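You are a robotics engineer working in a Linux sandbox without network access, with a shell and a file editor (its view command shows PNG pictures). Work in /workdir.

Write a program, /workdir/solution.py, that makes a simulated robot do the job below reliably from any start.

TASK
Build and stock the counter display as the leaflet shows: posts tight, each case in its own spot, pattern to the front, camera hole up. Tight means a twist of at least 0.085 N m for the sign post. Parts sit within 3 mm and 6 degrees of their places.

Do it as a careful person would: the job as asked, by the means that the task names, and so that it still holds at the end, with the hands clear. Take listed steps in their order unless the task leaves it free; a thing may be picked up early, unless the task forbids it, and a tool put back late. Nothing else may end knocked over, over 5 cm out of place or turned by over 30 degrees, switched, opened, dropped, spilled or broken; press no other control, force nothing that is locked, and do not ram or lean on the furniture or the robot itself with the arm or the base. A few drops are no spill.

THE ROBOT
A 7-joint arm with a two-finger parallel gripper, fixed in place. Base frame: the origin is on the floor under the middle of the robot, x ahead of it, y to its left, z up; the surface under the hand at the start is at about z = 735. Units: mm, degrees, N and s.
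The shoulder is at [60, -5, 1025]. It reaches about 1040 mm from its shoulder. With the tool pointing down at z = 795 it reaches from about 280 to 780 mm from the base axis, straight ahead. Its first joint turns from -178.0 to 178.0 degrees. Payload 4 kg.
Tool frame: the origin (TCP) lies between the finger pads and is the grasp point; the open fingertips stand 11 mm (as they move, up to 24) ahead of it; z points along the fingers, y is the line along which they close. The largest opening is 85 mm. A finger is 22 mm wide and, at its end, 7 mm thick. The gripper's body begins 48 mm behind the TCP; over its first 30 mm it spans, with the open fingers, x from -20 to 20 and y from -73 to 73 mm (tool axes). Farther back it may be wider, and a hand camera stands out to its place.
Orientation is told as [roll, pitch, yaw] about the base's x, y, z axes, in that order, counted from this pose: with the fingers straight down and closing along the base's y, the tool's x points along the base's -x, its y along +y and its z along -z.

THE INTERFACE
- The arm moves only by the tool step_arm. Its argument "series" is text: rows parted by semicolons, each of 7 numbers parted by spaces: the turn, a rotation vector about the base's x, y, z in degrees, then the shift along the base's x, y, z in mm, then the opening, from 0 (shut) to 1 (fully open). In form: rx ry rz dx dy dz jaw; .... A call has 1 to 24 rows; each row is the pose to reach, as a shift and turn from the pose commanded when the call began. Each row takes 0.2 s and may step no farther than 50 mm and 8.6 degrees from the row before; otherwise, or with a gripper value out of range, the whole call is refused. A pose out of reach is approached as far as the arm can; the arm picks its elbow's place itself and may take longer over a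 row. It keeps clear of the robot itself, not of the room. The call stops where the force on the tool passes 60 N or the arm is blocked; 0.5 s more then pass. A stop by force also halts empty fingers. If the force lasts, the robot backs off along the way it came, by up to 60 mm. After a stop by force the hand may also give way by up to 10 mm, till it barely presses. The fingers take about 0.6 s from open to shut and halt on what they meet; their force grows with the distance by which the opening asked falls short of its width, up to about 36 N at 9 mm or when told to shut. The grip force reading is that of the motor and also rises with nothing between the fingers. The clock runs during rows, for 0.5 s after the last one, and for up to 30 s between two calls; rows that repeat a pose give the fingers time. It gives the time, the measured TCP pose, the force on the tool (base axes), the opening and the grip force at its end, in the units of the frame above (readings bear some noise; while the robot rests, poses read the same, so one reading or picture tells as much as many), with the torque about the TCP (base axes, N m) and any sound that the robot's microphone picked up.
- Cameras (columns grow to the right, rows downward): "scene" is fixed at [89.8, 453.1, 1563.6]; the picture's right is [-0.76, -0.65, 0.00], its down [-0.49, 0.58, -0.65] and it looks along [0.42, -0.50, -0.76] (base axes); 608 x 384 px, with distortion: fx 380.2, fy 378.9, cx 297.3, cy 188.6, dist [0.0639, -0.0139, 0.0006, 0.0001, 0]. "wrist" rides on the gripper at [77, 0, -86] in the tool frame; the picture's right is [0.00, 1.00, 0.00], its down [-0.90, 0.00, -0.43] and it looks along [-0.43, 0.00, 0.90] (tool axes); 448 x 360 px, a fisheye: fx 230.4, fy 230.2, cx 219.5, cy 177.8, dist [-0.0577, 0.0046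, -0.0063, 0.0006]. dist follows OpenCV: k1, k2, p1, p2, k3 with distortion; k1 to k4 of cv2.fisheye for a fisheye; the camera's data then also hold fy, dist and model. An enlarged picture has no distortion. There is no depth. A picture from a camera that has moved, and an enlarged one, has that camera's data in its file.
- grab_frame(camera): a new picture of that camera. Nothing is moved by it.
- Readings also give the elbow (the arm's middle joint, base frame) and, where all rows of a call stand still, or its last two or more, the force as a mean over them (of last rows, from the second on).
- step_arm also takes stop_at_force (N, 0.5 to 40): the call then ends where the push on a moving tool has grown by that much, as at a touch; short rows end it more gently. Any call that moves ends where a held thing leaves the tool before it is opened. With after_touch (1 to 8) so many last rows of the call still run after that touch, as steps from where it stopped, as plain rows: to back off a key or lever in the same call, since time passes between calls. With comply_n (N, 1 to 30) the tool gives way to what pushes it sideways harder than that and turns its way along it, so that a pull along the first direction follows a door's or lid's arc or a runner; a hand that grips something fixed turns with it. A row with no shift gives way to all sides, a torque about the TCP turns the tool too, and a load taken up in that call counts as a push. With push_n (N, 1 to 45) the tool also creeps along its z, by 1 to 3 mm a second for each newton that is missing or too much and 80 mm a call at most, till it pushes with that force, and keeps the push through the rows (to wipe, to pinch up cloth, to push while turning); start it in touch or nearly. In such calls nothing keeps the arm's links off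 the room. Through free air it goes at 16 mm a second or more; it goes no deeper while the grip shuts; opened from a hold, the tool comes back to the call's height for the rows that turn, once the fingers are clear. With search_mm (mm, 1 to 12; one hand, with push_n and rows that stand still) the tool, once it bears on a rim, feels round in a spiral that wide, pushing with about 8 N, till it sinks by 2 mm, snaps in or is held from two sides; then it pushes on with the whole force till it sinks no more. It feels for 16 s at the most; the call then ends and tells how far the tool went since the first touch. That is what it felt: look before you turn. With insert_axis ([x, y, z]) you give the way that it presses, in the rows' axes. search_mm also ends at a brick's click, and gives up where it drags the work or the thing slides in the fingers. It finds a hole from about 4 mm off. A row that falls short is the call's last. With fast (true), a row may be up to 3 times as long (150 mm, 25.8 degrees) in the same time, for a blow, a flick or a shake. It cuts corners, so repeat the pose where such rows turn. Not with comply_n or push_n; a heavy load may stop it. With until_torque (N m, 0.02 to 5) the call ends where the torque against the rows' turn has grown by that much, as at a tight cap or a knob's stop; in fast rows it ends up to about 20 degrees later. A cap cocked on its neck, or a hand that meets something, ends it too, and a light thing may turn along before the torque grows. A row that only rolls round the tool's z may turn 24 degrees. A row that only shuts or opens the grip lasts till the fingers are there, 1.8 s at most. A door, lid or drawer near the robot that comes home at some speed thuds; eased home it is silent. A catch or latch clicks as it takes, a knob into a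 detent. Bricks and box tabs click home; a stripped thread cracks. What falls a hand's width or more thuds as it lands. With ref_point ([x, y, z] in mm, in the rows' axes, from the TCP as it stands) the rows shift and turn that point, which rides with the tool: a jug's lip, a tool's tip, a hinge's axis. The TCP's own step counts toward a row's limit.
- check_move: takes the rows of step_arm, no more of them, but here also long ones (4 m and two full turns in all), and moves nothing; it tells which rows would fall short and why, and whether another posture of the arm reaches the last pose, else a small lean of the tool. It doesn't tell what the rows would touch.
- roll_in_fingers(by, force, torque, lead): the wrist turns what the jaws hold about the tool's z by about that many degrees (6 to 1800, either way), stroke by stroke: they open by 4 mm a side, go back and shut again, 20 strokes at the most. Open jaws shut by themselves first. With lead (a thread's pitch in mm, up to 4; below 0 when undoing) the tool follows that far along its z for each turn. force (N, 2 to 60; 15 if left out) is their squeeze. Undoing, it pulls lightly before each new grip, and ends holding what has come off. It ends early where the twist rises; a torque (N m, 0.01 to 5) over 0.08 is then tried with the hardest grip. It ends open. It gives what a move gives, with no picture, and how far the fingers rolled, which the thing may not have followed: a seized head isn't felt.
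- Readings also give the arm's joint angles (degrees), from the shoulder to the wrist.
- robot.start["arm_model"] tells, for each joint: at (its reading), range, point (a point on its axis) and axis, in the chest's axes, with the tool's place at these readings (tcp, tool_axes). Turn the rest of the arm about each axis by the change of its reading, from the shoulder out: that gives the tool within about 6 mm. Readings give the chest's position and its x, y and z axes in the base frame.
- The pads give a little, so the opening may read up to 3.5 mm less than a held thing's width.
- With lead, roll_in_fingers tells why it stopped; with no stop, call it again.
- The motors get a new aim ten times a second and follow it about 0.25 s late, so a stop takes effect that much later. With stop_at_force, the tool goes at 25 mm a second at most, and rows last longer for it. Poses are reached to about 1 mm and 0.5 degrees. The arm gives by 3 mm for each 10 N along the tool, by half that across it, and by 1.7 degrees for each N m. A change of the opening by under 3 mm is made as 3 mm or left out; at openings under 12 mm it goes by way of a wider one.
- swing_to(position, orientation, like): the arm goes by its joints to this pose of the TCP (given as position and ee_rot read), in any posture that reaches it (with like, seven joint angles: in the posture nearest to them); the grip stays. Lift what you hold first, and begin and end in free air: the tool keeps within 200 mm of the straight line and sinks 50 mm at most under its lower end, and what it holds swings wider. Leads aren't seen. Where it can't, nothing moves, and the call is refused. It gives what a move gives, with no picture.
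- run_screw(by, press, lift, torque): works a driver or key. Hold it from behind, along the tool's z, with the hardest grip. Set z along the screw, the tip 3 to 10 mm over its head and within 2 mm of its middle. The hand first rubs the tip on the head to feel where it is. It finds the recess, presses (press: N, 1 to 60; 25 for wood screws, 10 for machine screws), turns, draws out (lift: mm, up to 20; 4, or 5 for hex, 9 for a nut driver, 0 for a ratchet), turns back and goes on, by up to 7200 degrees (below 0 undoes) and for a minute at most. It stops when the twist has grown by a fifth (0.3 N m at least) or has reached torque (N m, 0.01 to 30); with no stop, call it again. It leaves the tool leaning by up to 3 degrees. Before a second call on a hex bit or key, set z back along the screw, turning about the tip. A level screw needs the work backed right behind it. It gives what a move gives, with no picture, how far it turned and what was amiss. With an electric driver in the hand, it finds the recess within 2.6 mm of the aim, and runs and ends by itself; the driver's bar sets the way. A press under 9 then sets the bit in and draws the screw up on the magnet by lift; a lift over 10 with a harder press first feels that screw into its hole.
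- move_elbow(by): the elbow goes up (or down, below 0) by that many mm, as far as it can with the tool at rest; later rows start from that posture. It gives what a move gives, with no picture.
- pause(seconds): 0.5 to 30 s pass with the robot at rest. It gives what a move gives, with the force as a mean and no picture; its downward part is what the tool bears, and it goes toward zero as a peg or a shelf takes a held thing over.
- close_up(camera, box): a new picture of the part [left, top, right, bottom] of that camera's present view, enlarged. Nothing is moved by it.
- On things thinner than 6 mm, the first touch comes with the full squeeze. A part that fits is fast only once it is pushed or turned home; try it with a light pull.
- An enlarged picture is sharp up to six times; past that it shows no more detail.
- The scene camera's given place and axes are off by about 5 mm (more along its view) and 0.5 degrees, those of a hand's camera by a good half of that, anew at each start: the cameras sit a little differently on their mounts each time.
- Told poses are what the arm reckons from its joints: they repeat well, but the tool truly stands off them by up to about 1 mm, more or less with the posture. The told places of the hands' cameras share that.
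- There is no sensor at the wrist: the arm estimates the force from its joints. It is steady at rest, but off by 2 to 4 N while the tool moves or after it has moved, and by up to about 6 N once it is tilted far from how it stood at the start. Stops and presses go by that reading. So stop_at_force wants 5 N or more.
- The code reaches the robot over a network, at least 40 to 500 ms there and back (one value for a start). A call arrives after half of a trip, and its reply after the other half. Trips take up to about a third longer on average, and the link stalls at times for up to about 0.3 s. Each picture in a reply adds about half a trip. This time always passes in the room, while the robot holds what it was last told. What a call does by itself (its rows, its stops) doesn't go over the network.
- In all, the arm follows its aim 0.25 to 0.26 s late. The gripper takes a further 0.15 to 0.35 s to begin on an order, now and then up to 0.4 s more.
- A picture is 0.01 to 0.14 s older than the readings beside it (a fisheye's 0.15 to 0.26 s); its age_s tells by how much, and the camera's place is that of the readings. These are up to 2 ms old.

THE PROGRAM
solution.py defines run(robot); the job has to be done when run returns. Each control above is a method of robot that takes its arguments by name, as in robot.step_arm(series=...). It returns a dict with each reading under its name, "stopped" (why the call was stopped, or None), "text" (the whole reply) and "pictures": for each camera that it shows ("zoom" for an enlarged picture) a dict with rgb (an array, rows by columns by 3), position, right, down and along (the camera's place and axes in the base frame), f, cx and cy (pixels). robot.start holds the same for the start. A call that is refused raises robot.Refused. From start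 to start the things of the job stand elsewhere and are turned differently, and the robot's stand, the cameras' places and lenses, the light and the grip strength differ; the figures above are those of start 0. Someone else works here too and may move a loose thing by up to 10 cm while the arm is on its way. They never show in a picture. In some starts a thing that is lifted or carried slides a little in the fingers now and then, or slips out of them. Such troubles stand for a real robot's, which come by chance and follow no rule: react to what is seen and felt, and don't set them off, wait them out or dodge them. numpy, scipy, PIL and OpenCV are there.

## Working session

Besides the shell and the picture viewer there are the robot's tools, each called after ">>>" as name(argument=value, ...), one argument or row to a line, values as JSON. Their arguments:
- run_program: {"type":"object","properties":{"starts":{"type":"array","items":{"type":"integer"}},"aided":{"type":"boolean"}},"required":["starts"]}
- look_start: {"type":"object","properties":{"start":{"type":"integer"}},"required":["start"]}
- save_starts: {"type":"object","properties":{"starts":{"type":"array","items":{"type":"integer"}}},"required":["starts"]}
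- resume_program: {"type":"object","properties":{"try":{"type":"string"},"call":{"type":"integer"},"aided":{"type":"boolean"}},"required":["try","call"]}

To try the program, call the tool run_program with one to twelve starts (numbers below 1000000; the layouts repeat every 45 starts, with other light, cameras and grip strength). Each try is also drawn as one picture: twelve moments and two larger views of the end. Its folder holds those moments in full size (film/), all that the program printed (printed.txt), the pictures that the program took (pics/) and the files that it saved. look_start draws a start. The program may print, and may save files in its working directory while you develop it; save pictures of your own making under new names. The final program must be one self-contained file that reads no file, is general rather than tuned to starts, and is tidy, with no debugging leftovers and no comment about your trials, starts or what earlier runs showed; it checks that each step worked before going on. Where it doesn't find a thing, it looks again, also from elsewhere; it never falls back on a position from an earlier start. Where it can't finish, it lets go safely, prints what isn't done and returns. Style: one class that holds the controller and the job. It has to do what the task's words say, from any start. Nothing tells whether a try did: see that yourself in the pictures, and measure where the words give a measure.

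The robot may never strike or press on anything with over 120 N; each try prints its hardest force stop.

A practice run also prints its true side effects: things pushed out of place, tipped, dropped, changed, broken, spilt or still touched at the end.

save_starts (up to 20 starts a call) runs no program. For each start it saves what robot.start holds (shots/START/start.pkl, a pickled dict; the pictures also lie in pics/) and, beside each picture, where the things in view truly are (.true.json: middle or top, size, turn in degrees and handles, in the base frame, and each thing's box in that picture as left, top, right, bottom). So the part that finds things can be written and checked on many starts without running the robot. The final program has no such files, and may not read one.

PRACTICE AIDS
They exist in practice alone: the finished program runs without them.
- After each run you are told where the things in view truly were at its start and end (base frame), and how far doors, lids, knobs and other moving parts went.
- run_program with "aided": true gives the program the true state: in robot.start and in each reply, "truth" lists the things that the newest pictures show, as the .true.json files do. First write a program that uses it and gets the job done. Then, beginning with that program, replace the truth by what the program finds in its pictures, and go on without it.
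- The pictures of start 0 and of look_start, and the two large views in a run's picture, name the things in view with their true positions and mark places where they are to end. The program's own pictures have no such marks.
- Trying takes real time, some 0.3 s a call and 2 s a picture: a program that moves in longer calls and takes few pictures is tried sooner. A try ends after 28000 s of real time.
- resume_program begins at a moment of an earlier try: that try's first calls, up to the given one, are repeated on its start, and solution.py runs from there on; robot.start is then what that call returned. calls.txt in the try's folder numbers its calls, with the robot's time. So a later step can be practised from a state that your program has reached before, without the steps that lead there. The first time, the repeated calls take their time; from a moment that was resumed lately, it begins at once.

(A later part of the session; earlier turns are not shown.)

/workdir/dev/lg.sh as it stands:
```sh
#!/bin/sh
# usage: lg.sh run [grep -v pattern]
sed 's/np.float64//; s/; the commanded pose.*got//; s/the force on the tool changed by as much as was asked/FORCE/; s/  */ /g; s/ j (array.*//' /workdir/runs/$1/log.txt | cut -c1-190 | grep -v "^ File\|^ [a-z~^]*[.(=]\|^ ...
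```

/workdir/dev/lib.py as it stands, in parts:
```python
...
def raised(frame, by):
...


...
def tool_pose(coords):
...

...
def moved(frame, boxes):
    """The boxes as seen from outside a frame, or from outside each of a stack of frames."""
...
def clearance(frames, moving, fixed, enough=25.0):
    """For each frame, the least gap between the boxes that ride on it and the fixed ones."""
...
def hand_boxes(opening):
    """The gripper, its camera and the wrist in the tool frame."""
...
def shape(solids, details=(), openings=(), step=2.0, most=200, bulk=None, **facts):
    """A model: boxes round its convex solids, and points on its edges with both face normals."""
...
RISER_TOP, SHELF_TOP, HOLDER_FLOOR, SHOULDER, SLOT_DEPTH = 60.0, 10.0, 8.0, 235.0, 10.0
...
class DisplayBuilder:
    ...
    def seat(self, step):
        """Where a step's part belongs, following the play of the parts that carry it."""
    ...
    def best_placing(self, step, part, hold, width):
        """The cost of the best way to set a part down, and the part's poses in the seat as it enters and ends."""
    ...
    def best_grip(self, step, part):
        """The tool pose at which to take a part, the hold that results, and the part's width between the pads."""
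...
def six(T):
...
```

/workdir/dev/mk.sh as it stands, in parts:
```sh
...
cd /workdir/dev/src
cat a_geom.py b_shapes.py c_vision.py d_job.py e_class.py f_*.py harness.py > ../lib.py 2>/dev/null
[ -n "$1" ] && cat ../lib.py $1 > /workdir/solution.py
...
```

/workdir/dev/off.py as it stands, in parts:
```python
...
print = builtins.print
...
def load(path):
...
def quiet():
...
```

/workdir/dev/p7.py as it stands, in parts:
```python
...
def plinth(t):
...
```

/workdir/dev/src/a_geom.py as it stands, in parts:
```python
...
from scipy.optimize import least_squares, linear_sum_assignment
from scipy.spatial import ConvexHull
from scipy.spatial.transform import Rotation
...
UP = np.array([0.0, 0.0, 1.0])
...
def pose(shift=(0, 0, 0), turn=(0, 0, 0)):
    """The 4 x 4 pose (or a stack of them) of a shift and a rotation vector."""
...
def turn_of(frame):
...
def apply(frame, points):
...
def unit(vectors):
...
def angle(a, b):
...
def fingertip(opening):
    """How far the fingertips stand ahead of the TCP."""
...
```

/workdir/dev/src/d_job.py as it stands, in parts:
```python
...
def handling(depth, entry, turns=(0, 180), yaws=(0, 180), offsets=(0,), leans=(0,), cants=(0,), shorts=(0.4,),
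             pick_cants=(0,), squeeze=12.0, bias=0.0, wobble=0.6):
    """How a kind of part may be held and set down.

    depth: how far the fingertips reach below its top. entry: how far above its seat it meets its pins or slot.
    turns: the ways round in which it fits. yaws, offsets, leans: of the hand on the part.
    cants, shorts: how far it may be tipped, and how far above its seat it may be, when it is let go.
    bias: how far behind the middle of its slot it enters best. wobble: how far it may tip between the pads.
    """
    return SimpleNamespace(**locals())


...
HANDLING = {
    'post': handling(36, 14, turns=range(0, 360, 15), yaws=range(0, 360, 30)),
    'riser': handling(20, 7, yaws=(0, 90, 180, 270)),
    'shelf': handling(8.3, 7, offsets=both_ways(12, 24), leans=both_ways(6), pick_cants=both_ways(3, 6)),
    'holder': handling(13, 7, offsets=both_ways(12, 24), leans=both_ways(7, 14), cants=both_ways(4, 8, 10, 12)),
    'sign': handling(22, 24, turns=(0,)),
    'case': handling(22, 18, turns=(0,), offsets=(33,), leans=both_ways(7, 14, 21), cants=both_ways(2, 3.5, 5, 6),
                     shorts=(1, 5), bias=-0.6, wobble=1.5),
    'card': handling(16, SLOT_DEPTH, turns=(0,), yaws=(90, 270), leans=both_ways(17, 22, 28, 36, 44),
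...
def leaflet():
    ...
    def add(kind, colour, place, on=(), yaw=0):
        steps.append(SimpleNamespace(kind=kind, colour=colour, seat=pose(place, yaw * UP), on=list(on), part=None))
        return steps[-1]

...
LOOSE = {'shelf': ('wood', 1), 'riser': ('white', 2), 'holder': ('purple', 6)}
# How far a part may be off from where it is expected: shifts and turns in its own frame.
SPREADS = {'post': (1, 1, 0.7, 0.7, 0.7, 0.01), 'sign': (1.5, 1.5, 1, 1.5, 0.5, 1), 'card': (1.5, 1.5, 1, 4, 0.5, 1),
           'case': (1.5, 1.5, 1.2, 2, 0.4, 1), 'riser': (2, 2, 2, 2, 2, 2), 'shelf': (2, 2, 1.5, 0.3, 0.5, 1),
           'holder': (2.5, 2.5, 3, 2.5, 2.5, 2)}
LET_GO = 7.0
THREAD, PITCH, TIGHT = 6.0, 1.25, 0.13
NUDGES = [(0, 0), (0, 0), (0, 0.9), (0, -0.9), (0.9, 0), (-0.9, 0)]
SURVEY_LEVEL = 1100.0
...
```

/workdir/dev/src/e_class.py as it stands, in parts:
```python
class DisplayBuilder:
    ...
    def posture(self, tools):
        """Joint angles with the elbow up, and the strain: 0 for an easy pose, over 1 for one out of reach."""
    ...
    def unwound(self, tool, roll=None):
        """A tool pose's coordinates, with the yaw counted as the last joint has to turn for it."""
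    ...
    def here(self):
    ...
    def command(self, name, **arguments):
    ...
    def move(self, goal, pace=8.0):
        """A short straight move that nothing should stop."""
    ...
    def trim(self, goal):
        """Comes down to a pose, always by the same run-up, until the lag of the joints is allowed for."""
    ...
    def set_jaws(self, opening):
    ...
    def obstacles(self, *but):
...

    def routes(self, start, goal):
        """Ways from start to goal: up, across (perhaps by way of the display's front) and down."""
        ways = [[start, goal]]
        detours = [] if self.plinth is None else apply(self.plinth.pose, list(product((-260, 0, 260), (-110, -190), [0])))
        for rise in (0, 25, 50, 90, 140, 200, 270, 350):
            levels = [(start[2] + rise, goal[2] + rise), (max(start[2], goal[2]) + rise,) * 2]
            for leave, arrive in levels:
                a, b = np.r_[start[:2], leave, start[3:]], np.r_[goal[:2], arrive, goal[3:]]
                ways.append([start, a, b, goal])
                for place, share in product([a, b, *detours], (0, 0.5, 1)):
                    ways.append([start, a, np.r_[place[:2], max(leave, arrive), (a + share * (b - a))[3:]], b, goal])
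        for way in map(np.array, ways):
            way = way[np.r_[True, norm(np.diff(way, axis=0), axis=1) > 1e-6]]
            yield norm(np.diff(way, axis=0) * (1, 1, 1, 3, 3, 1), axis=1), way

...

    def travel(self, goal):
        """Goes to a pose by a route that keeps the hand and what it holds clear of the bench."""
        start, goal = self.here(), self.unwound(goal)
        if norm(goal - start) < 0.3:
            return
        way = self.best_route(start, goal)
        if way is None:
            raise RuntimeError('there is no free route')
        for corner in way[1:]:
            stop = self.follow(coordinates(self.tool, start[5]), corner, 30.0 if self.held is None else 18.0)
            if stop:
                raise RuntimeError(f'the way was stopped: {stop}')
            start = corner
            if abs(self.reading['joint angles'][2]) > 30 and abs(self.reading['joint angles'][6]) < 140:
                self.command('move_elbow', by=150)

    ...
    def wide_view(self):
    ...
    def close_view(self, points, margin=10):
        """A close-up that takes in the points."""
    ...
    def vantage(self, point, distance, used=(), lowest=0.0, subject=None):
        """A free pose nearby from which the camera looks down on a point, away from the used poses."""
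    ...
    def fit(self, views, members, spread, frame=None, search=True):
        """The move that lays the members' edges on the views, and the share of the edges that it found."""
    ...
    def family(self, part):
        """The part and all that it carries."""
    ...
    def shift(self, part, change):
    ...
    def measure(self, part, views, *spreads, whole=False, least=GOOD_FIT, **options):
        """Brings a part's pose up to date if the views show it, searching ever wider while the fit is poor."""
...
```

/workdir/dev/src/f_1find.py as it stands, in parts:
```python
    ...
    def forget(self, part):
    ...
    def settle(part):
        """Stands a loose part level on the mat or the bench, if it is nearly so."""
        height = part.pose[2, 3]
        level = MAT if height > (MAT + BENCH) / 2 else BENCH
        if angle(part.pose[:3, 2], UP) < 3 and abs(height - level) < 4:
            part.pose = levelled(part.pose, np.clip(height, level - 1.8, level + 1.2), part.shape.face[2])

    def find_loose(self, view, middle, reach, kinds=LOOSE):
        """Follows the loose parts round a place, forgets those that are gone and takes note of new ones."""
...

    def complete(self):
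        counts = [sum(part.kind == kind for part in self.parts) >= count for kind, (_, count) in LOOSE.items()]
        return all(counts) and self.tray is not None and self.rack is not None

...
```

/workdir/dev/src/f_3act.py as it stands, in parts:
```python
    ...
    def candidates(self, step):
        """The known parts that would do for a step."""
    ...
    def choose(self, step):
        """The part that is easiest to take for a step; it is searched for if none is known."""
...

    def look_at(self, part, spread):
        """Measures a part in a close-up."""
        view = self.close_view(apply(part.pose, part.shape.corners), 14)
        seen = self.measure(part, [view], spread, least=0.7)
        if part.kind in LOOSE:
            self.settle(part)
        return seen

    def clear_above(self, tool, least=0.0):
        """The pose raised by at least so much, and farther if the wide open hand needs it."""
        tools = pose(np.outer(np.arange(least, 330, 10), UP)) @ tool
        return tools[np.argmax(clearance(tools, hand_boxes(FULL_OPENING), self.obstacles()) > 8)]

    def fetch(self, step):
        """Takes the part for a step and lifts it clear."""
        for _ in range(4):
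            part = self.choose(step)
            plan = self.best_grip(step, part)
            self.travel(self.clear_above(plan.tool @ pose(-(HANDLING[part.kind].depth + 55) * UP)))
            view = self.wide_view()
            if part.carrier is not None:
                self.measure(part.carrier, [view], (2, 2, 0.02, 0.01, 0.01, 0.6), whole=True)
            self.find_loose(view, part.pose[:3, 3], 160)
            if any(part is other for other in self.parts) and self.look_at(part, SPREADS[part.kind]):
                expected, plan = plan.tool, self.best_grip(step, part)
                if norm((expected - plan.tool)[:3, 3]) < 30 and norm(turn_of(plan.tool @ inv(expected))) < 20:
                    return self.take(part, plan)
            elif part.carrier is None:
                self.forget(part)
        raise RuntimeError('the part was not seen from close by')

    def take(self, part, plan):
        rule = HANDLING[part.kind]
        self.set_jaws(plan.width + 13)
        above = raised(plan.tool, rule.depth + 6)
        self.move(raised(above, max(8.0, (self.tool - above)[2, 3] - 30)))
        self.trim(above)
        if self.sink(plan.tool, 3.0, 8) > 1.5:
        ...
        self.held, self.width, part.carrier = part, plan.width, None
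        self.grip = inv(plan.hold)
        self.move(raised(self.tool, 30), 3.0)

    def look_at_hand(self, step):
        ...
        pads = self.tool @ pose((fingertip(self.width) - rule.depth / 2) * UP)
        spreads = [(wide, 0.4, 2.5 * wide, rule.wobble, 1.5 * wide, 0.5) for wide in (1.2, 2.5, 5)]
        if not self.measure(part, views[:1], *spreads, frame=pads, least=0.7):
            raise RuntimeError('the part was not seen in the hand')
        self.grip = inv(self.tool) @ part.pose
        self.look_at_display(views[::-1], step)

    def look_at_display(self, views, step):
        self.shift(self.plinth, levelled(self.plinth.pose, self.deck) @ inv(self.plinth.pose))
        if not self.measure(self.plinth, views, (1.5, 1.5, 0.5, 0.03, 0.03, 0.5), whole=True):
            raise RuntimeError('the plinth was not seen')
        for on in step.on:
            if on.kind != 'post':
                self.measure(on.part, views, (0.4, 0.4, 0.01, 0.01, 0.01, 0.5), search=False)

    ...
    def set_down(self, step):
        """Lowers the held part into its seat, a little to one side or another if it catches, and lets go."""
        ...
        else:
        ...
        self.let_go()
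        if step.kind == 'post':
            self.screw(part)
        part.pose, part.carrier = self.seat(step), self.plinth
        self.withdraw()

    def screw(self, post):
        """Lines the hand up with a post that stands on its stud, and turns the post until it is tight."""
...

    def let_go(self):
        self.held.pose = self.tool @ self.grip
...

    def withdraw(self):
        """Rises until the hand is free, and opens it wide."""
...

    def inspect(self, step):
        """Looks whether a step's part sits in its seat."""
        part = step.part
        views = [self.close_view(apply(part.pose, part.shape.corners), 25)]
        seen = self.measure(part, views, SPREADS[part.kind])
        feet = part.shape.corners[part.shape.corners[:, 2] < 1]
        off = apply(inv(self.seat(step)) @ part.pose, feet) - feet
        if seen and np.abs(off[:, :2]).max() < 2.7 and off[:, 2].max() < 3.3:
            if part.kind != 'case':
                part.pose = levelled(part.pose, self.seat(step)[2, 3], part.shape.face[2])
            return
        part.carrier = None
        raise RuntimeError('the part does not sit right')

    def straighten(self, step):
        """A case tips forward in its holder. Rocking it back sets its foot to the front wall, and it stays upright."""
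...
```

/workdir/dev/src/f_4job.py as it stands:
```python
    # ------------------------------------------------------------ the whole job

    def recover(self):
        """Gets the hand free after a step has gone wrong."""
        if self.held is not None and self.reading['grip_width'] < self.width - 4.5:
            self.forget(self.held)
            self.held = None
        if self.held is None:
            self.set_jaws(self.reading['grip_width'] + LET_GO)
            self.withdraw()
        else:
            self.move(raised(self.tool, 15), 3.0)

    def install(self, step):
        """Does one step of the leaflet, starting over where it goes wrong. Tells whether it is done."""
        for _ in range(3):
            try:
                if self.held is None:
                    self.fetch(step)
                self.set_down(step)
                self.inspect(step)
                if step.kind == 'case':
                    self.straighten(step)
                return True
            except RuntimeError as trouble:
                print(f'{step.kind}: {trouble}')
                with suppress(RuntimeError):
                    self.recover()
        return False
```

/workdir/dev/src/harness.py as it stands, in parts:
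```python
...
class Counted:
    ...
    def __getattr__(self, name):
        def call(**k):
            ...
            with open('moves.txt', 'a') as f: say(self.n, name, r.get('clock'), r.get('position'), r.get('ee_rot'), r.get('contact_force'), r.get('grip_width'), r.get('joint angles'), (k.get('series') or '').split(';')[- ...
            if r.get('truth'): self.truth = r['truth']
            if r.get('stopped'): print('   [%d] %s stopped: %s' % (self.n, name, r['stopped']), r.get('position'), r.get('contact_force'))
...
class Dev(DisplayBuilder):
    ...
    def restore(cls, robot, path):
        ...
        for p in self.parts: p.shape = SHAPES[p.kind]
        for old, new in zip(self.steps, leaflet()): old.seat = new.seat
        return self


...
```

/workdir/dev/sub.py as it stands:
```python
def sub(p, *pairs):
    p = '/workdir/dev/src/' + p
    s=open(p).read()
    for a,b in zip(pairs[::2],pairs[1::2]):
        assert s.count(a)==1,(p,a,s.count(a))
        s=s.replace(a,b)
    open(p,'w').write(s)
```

View /workdir/tmp/m.png

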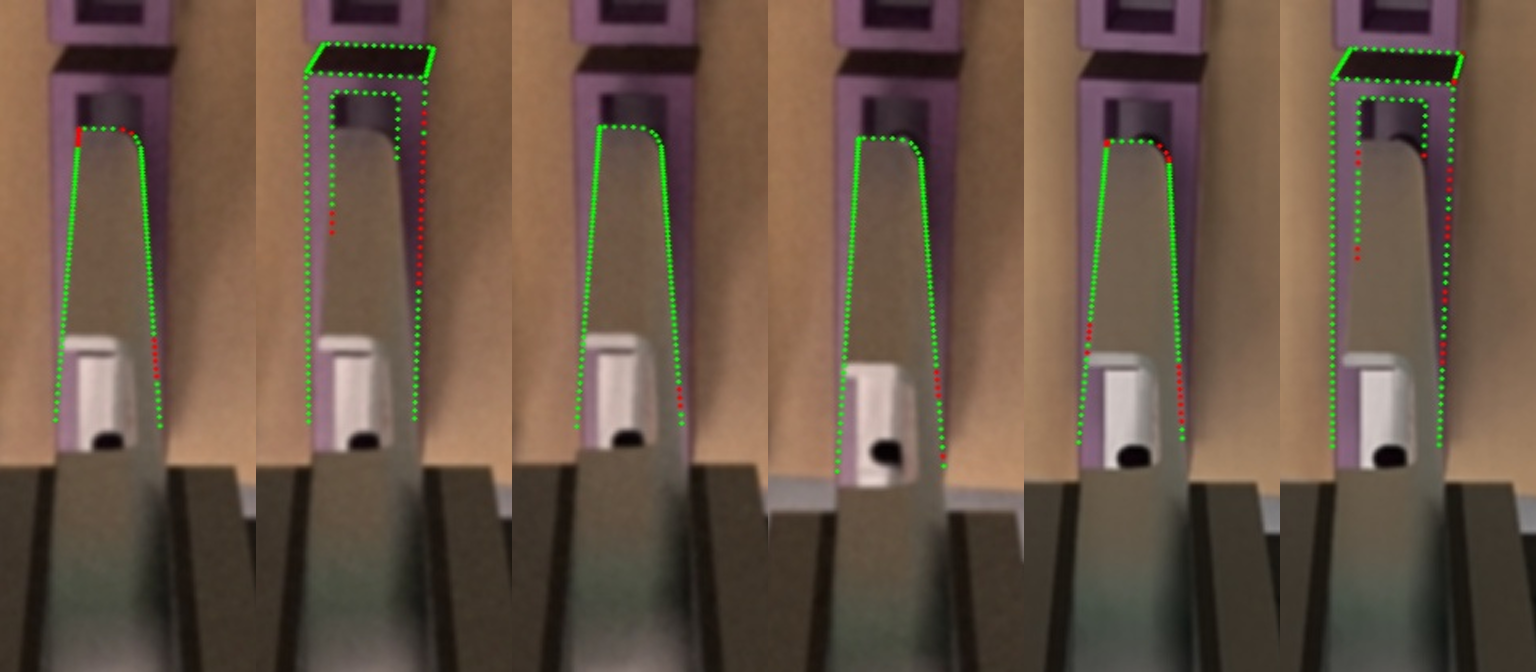

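```bash
cd /workdir/dev; ./lg.sh 025_start3 | awk "/=== step 5/,/did not close/" | cut -c1-150; grep -A14 "^17[6-9] \|^180 " ../runs/025_start3/moves.txt | head -0; N=$(./lg.sh 025_start3 | awk "/=== step 5/,/did not close/" | grep fit | tail -1 | sed 's/ *\[\([0-9]*\).*/\1/'); sed -n "$((N+1)),$((N+8))p" ../runs/025_start3/moves.txt | cut -c1-100; python - <<'EOF'
from off import *
quiet()
b = load('../runs/025_start4/st/592.pkl')
step = b.steps[16]; part = b.held
pl = b.best_placing(step, part, inv(b.grip), b.width)
goal = raised(b.seat(step) @ pl[1].enter @ inv(b.grip), 12)
print(pl[0], six(pl[1].end), b.here(), b.unwound(goal), b.posture(goal), b.posture(b.tool))
for o in b.parts:
    if o is not part:
        for nm, T in (('goal',goal),('here',b.tool)):
            g = [clearance(T[None], bx, moved(o.pose,o.shape.boxes))[0] for bx in (hand_boxes(11.5), moved(b.grip, part.shape.boxes))]
            if min(g)<6: print(nm, o.kind,o.colour,np.array(g))
EOF
```

```text
=== step 5 holder purple
 [178] fit#127 holder 0.99 d=[ 0.66 -1.8 -3.29 -0.07 -0.47 -0.35] -> [687.57 -43.7 735.91 0.05 -0.48 29.25]
 [179] fit#128 holder 0.99 d=[ 0.27 -0.55 0.6 -0.29 -1. -0.02] -> [687.87 -44.13 736.51 -0.03 -1.06 29.23]
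 take holder purple hold [ 26.95 -0. 38.34 0. 7. 180. ] cost 2.6 tool [ 710.92 -31.07 774.54 -3.42 6.11 -150.77]
 sank, left -0.3 F [0.5, -0.3, 1.9]
holder: the fingers did not close on the part
180 step_arm 606.3 [716.8, -24.8, 845.1] [-0.1, -6.8, -150.6] [-0.8, -0.3, -0.7] 36.7 [1.9, 64.3, 10
181 step_arm 608.1 [711.6, -31.0, 814.5] [-0.1, -7.4, -150.6] [-0.3, 1.4, 1.1] 36.7 [1.8, 65.2, 9.9,
182 step_arm 609.7 [710.5, -30.7, 801.7] [0.4, -6.8, -150.7] [0.1, -0.1, -1.2] 36.7 [2.0, 64.9, 9.9,
183 step_arm 611.9 [711.0, -31.5, 793.6] [0.4, -6.8, -150.7] [0.2, -1.0, 1.1] 36.7 [2.0, 65.6, 9.8, 
184 step_arm 614.2 [710.5, -31.3, 793.7] [0.4, -6.8, -150.7] [2.7, -0.1, -0.4] 36.7 [2.0, 65.4, 9.7,
185 step_arm 616.4 [710.8, -31.2, 792.8] [0.4, -6.8, -150.7] [0.6, 0.6, 2.5] 36.7 [1.9, 65.6, 9.7, 4
186 step_arm 618.6 [711.1, -31.2, 774.2] [0.4, -6.8, -150.7] [0.5, -0.3, 1.9] 36.7 [2.0, 66.9, 9.6, 
187 step_arm 620.0 [711.1, -31.2, 774.4] [0.4, -6.8, -150.7] [0.7, -0.4, 1.8] 11.7 [2.0, 66.8, 9.6, Traceback (most recent call last):
  File "<stdin>", line 3, in <module>
  File "/workdir/dev/off.py", line 11, in load
    b = Dev.restore(NoRobot(), path); b.draw = False
  File "/workdir/dev/lib.py", line 1326, in restore
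    self.__dict__.update(pickle.load(open(path, 'rb')))
                                     ~~~~^^^^^^^^^^^^
FileNotFoundError: [Errno 2] No such file or directory: '../runs/025_start4/st/592.pkl'
```

```bash
cd /workdir/dev; cat >> off.py <<'EOF'
def last_state(run, upto=1e9):
    fs = [f for f in glob.glob(f'/workdir/runs/{run}/st/*.pkl') if int(os.path.basename(f)[:-4]) <= upto]
    return load(max(fs, key=lambda f: int(os.path.basename(f)[:-4])))
EOF
python - <<'EOF'
from off import *
quiet()
b = last_state('025_start4')
step = b.steps[16]; part = b.held
pl = b.best_placing(step, part, inv(b.grip), b.width)
goal = raised(b.seat(step) @ pl[1].enter @ inv(b.grip), 12)
print(pl[0], six(pl[1].end), b.here(), b.unwound(goal), b.posture(goal), b.posture(b.tool))
for o in b.parts:
    if o is not part:
        for nm, T in (('goal',goal),('here',b.tool)):
            g = [clearance(T[None], bx, moved(o.pose,o.shape.boxes))[0] for bx in (hand_boxes(11.5), moved(b.grip, part.shape.boxes))]
            if min(g)<6: print(nm, o.kind,o.colour,np.array(g))
s,g=b.here(), b.unwound(goal)
res=[]
for lengths, way in b.routes(s,g):
    tools = tool_pose(np.vstack([np.linspace(a, c, int(length / 10) + 2) for a, c, length in zip(way, way[1:], lengths)]))
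    st=b.posture(tools)[1].max(); gp=clearance(tools,b.load(),b.obstacles(part))
    res.append((st,gp.min(),gp.argmin()/len(gp)))
res=np.array(res); ok=res[res[:,0]<1.0]; print(len(res),len(ok), ok[np.argsort(-ok[:,1])[:4]]); ok=res[res[:,1]>3]; print(ok[np.argsort(ok[:,0])[:3]])
EOF
```

```text
5.417151447978209 [0.   0.86 1.6  6.   0.   0.  ] [203.   646.4  976.4    1.28  -1.27 315.3 ] [391.1  296.4  946.46   5.05  -3.28 327.16] (array([ 40.66,  20.29,   0.  , 101.47,   0.  ,  52.48, 107.72]), np.float64(0.0)) (array([77.98, 53.85,  0.  , 33.87,  0.  , 90.76, 57.35]), np.float64(0.13940654755960832))
401 151 [[ 0.85 -0.74  0.85]
 [ 0.48 -0.88  0.87]
 [ 0.14 -1.02  0.9 ]
 [ 0.85 -1.08  0.85]]
[[ 2.39 11.4   0.99]
 [ 2.39 11.4   0.99]
 [ 2.39 11.4   0.99]]
```

```bash
cd /workdir/dev; python - <<'EOF'
from sub import sub
import re
def cut(p, start, end, new):
    p='/workdir/dev/src/'+p; s=open(p).read(); i=s.index(start); j=s.index(end,i) if end else len(s)
    open(p,'w').write(s[:i]+new+s[j:])
open('sub.py','a').write('''
def cut(p, start, end, new):
    p='/workdir/dev/src/'+p; s=open(p).read(); i=s.index(start); j=s.index(end,i) if end else len(s)
    open(p,'w').write(s[:i]+new+s[j:])
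''')
sub('a_geom.py',"from scipy.spatial import ConvexHull","from scipy.sparse.csgraph import dijkstra\nfrom scipy.spatial import ConvexHull")
cut('e_class.py',"    def routes(self","    def travel(self",'''    def waypoints(self, start, goal):
        """The two ends, points over them and nearer to the arm, and points before the display."""
        points = [start, goal]
        places = [] if self.plinth is None else apply(self.plinth.pose, list(product((-260, 0, 260), (-130, -200), [0])))
        places = [np.r_[place[:2], max(start[2], goal[2]) + rise] for place in places for rise in (0, 60, 160)]
        for end, rise, pull in product((start, goal), (0, 25, 50, 90, 140, 200, 270, 350), (0, 80)):
            places.append(end[:3] + rise * UP + pull * unit((self.shoulder - end[:3]) * (1, 1, 0)))
        points += [np.r_[place, (start + share * (goal - start))[3:]] for place in places for share in (0, 0.5, 1)]
        points = np.array(points)
        return points[np.sort(np.unique(points.round(1), axis=0, return_index=True)[1])]

    def best_route(self, start, goal):
        """The corners of the cheapest free way, or None. A leg is checked only once a way wants to use it."""
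        load, obstacles = self.load(), self.obstacles(self.held)
        ends = tool_pose([start, goal])
        least_gap = min(4.0, clearance(ends, load, obstacles).min() - 0.5)
        most_strain = max(1.0, self.posture(ends)[1].max() + 0.05)

        def tolls(coords):
            tools = tool_pose(coords)
            gaps, strain = clearance(tools, load, obstacles), self.posture(tools)[1]
            allowed = (gaps >= least_gap) & (strain <= most_strain)
            return np.where(allowed, 0.15 * (25 - gaps) ** 2 + 15 * strain ** 2, np.inf)

        points = self.waypoints(start, goal)
        points = points[np.isfinite(tolls(points))]
        lengths = norm((points[:, None] - points) * (1, 1, 1, 3, 3, 1), axis=2)
        costs = 25 + lengths * (1.1 + np.add.outer(*[tolls(points)] * 2) / 40)
        checked, best, best_cost = set(), None, np.inf
        for turn in range(1500 if least_gap > -3 else 0):
            totals, before = dijkstra(costs, indices=1, return_predecessors=True)
            if totals[0] >= best_cost or (best is not None and turn > 80):
                break
            way = [0]
            while way[-1] != 1:
                way.append(before[way[-1]])
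            for a, b in {tuple(sorted(leg)) for leg in zip(way, way[1:])} - checked:
                toll = tolls(np.linspace(points[a], points[b], int(lengths[a, b] / 10) + 2)).sum()
                costs[a, b] = costs[b, a] = 25 + lengths[a, b] + toll
                checked.add((a, b))
            if costs[way[:-1], way[1:]].sum() < best_cost - 1e-6:
                best, best_cost = points[way], costs[way[:-1], way[1:]].sum() - 1e-6
        return best

''')
sub('d_job.py',"shorts=(1, 5), bias=-0.6, wobble=1.5)","shorts=(1, 5), bias=-1.0, wobble=2.0)","THREAD, PITCH, TIGHT = 6.0, 1.25, 0.13","THREAD, PITCH, TIGHT = 6.0, 1.25, 0.125",
"wobble=0.6):","wobble=0.4):","how far it may tip between","how far it may tip or twist between",
"on=list(on), part=None))","on=list(on),\n                                     part=None, turned=0.0))")
sub('f_1find.py',"    def complete(self):",'''    def find_again(self, stand):
        """Looks from well above for the plinth, the tray or the rack, which someone may have moved."""
        used = []
        for _ in range(3):
            used.append(self.vantage(stand.pose[:3, 3], 420, used, SURVEY_LEVEL - 30, stand))
            self.travel(used[-1])
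            view, known = self.wide_view(), stand.pose
            for reaches in ([3], [20, 6, 3], [60, 20, 6, 3]):
                for reach in reaches:
                    change, share = self.fit([view], self.family(stand), (reach, reach, 0.1, 0.01, 0.01, reach / 5))
                    self.shift(stand, change)
                if share >= 0.68:
                    return
                self.shift(stand, known @ inv(stand.pose))
        raise RuntimeError(f'the {stand.kind} was not found')

    def complete(self):''')
cut('f_3act.py',"    def look_at(self","    def clear_above",'''    def close_up_of(self, part):
        return self.close_view(apply(part.pose, part.shape.corners), 16)

    def look_round(self, part):
        """Brings a part's stand and the loose parts near it up to date. Tells whether the part is still known."""
        view = self.wide_view()
        if part.carrier is not None and not self.measure(part.carrier, [view], *STAND_SPREADS, whole=True, least=0.55):
            raise RuntimeError(f'the {part.carrier.kind} was not seen')
        self.find_loose(view, part.pose[:3, 3], 160)
        return any(part is other for other in self.parts)

''')
cut('f_3act.py',"    def fetch(self","    def take(self",'''    def fetch(self, step):
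        """Takes the part for a step and lifts it clear. A loose part is measured from two sides first."""
        for _ in range(4):
            part = self.choose(step)
            plan, views = self.best_grip(step, part), []
            above = self.clear_above(plan.tool @ pose(-(HANDLING[part.kind].depth + 55) * UP))
            if part.carrier is None:
                self.travel(self.vantage(apply(part.pose, part.shape.face[2] * UP), 190, [above], subject=part))
                views.append(self.close_up_of(part))
            self.travel(above)
            if not self.look_round(part):
                continue
            if self.measure(part, [self.close_up_of(part), *views], SPREADS[part.kind], least=0.7):
                self.settle(part)
                expected, plan = plan.tool, self.best_grip(step, part)
                if norm((expected - plan.tool)[:3, 3]) < 30 and norm(turn_of(plan.tool @ inv(expected))) < 20:
                    return self.take(part, plan)
            elif part.carrier is None:
                self.forget(part)
        raise RuntimeError('the part was not seen from close by')

''')
sub('f_3act.py',"        self.grip = inv(plan.hold)\n","""        miss = inv(self.tool) @ part.pose @ plan.hold
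        self.grip = pose(miss[:3, 3] * (1, 0, 1), turn_of(miss) * (0, 1, 0)) @ inv(plan.hold)
""",
"        spreads = [(wide, 0.4, 2.5 * wide, rule.wobble, 1.5 * wide, 0.5) for wide in (1.2, 2.5, 5)]\n",
"        spreads = [(x, 0.3, z, rule.wobble, pitch, rule.wobble) for x, z, pitch in ((1, 2.5, 0.1), (2, 5, 3), (5, 10, 8))]\n",
"views, (1.5, 1.5, 0.5, 0.03, 0.03, 0.5), whole=True)","views, *STAND_SPREADS, whole=True)",
"""        if step.kind == 'post':
            self.screw(part)
        part.pose, part.carrier = self.seat(step), self.plinth
        self.withdraw()
""","""        part.pose, part.carrier = self.seat(step), self.plinth
        if step.kind != 'post':
            self.withdraw()
""")
cut('f_3act.py',"    def screw(self","    def let_go",'''    def screw(self, step):
        """Lines the hand up with a post that stands on its stud, and turns the post until it is tight."""
        middle = apply(step.part.pose, (SHOULDER - HANDLING['post'].depth + 4 + fingertip(self.width)) * UP)
        tool = tool_pose((*middle, 0, 0, self.here()[5]))
        if norm(self.tool[:3, 3] - middle) > 8:
            self.travel(raised(tool, 70))
            self.set_jaws(30)
        self.trim(tool)
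        for _ in range(6):
            stop = self.command('roll_in_fingers', by=720, force=60, torque=TIGHT, lead=PITCH)
            step.turned += abs(self.reading['fingers rolled'])
            if stop and 'torque asked' not in stop:
                break
            if stop and (step.turned > 1000 or abs(self.reading['fingers rolled']) < 15):
                self.opening = self.reading['grip_width']
                return self.withdraw()
        raise RuntimeError('the post did not get tight')

''')
cut('f_3act.py',"    def inspect(self","    def straighten",'''    def inspect(self, step):
        """Looks whether a step's part sits in its seat."""
        part = step.part
        self.look_at_display([self.wide_view()])
        seated = (1, 1, 0.4, SPREADS[part.kind][3] if part.kind in ('case', 'card') else 0.05, 0.05, 0.7)
        seen = self.measure(part, [self.close_up_of(part)], seated, np.multiply(SPREADS[part.kind], 1.5))
        feet = part.shape.corners[part.shape.corners[:, 2] < 1]
        off = apply(inv(self.seat(step)) @ part.pose, feet) - feet
        if seen and np.abs(off[:, :2]).max() < 2.7 and off[:, 2].max() < 3.3:
            return
        if step.kind != 'post':
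            part.carrier = None
        raise RuntimeError('the part does not sit right')

''')
sub('f_3act.py',"self.look_at_display(views[::-1], step)","self.look_at_display(views[::-1], step.on)","def look_at_display(self, views, step):","def look_at_display(self, views, carriers=()):","for on in step.on:\n            if on.kind != 'post'","for on in carriers:\n            if on.kind != 'post'")
sub('d_job.py',"LET_GO = 7.0\n","STAND_SPREADS = [(1.5, 1.5, 0.5, 0.03, 0.03, 0.5)]\nLET_GO = 7.0\n",
"SPREADS = {'post': (1, 1, 0.7, 0.7, 0.7, 0.01), 'sign': (1.5, 1.5, 1, 1.5, 0.5, 1), 'card': (1.5, 1.5, 1, 4, 0.5, 1),\n           'case': (1.5, 1.5, 1.2, 2, 0.4, 1),","SPREADS = {'post': (1, 1, 0.7, 0.7, 0.7, 0.01), 'sign': (1.5, 1.5, 1, 1.5, 0.2, 1), 'card': (1.5, 1.5, 1, 4, 0.2, 1),\n           'case': (1.5, 1.5, 0.8, 2, 0.1, 1),")
sub('f_1find.py',"if angle(part.pose[:3, 2], UP) < 3 and abs(height - level) < 4:","if part.kind in LOOSE and angle(part.pose[:3, 2], UP) < 1.5 and abs(height - level) < 3:",
"""                    self.settle(part)
        for kind""","""                    self.settle(part)
        for kind""")
open('src/f_4job.py','w').write('''
    # ------------------------------------------------------------ the whole job

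    def recover(self, trouble):
        """Gets the hand free after something has gone wrong, and finds out what has moved."""
        if self.held is not None and self.reading['grip_width'] < self.width - 4.5:
            self.forget(self.held)
            self.held = None
        if self.held is None:
            self.set_jaws(self.reading['grip_width'] + LET_GO)
            self.withdraw()
        else:
            self.move(raised(self.tool, 15), 3.0)
        for stand in (self.plinth, self.tray, self.rack):
            if stand is not None and (stand.kind in trouble or stand is self.plinth and 'tight' in trouble):
                self.find_again(stand)

    def install(self, step):
        """Does one step of the leaflet, starting over where it goes wrong. Tells whether it is done."""
        for _ in range(4):
            try:
                if step.part is None or step.part.carrier is not self.plinth:
                    if self.held is None:
                        self.fetch(step)
                    self.set_down(step)
                if step.kind == 'post':
                    self.screw(step)
                self.inspect(step)
                if step.kind == 'case':
                    self.straighten(step)
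                return True
            except RuntimeError as trouble:
                print(f'{step.kind}: {trouble}')
                with suppress(RuntimeError):
                    self.recover(str(trouble))
        return False
''')
sub('harness.py',"old.seat = new.seat","old.seat = new.seat; old.turned = getattr(old, 'turned', 0)",
"            if r.get('truth')","            if name == 'roll_in_fingers': print('   [%d] rolled' % self.n, r.get('fingers rolled'), r.get('grip_force'))\n            if r.get('truth')")
EOF
./mk.sh main_all.py; cat > t3.py <<'EOF'
from off import *
import time
quiet()
b = last_state('025_start4')
step = b.steps[16]; part = b.held
pl = b.best_placing(step, part, inv(b.grip), b.width)
goal = raised(b.seat(step) @ pl[1].enter @ inv(b.grip), 12)
t=time.time(); w=b.best_route(b.here(), b.unwound(goal)); print(w.round(), time.time()-t)
for run in ('025_start1','025_start3'):
  for f in sorted(glob.glob(f'../runs/{run}/st/*.pkl'), key=lambda f:int(os.path.basename(f)[:-4]))[:-1:2]:
    b = load(f)
    step = next((s for s in b.steps if s.part is None and b.candidates(s) and all(o.part for o in s.on)), None)
    if step is None or b.held is not None: continue
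    part = b.candidates(step)[0]; plan = b.best_grip(step, part)
    above = b.clear_above(plan.tool @ pose(-(HANDLING[part.kind].depth + 55) * UP))
    t=time.time(); w=b.best_route(b.here(), b.unwound(above)); t1=time.time()-t
    b.held=part; b.grip=inv(plan.hold); b.reading=dict(b.reading, grip_width=plan.width)
    pl = b.best_placing(step, part, plan.hold, plan.width)[1]
    t=time.time(); w2=b.best_route(b.unwound(raised(plan.tool,30)), b.unwound(raised(b.seat(step)@pl.enter@plan.hold,12)))
    print(step.kind, None if w is None else w[:,2].round(), '%.1f'%t1, None if w2 is None else w2[:,2].round(), '%.1f'%(time.time()-t))
EOF
python t3.py
```

```text
[[203. 646. 976.   1.  -1. 315.]
 [155. 349. 976.   1.  -1. 315.]
 [331. 243. 971.   1.  -1. 315.]
 [391. 296. 946.   5.  -3. 327.]] 1.4332294464111328
post [1133. 1071.] 0.0 [1010. 1008.] 0.0
riser [1031.  881.] 0.0 [836. 861. 982. 867. 842.] 0.1
shelf [875. 925. 828.] 0.1 [795. 862. 887. 862.] 0.0
holder [909. 846.] 0.0 [808. 833. 885. 885.] 0.0
holder [915. 915. 846.] 0.0 [808. 833. 813.] 0.0
sign [869. 894. 886.] 0.0 [ 839.  929. 1108. 1083.] 0.2
case [1095.  975.] 0.0 [ 928.  978. 1043. 1018.] 0.1
case [1047.  976.] 0.0 [ 929.  954. 1044. 1019.] 0.1
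case [976. 977.] 0.0 [931. 981. 948. 948.] 0.3
card [849. 866. 866.] 0.1 [828. 853. 823.] 0.1
post [1132. 1070. 1070.] 0.0 [1009. 1007.] 0.0
riser [1031.  877.] 0.0 [832. 899. 864. 839.] 0.0
shelf [867. 867. 828.] 0.0 [795. 862. 887. 862.] 0.0
holder [914. 846.] 0.0 [808. 833. 936. 911. 886.] 0.1
holder [ 962.  988. 1012.  845.] 0.2 [807. 857. 814.] 0.0
holder [875. 900. 846.] 0.0 [808. 839. 839. 814.] 0.1
case [1092.  975.] 0.0 [ 928.  978. 1042. 1017.] 0.1
```

```bash
cd /workdir; ls; ls dev dev/src; wc -l dev/src/*.py solution.py
```

```text
dev
pics
runs
shots
solution.py
start0
tmp
dev:
__pycache__
ef.py
ex.py
go.sh
he0.pkl
kin.py
lg.sh
lib.py
m1.py
m2.py
m3.py
m4.py
m5.py
mk.sh
off.py
p1.py
p2.py
p3.py
p4.py
p5.py
p6.py
p7.py
p8.py
src
sub.py
t1.py
t2.py
t3.py
tools.py

dev/src:
a_geom.py
b_shapes.py
c_vision.py
d_job.py
e_class.py
f_1find.py
f_2plan.py
f_3act.py
f_4job.py
harness.py
main_all.py
main_collect.py
main_photo.py
main_post.py
main_post2.py
main_prep.py
main_steps.py
main_x.py
   158 dev/src/a_geom.py
    99 dev/src/b_shapes.py
   159 dev/src/c_vision.py
    74 dev/src/d_job.py
   313 dev/src/e_class.py
   186 dev/src/f_1find.py
    60 dev/src/f_2plan.py
   182 dev/src/f_3act.py
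    36 dev/src/f_4job.py
   128 dev/src/harness.py
    18 dev/src/main_all.py
    17 dev/src/main_collect.py
    23 dev/src/main_photo.py
    16 dev/src/main_post.py
    34 dev/src/main_post2.py
     6 dev/src/main_prep.py
    13 dev/src/main_steps.py
    20 dev/src/main_x.py
  1413 solution.py
  2955 total
```

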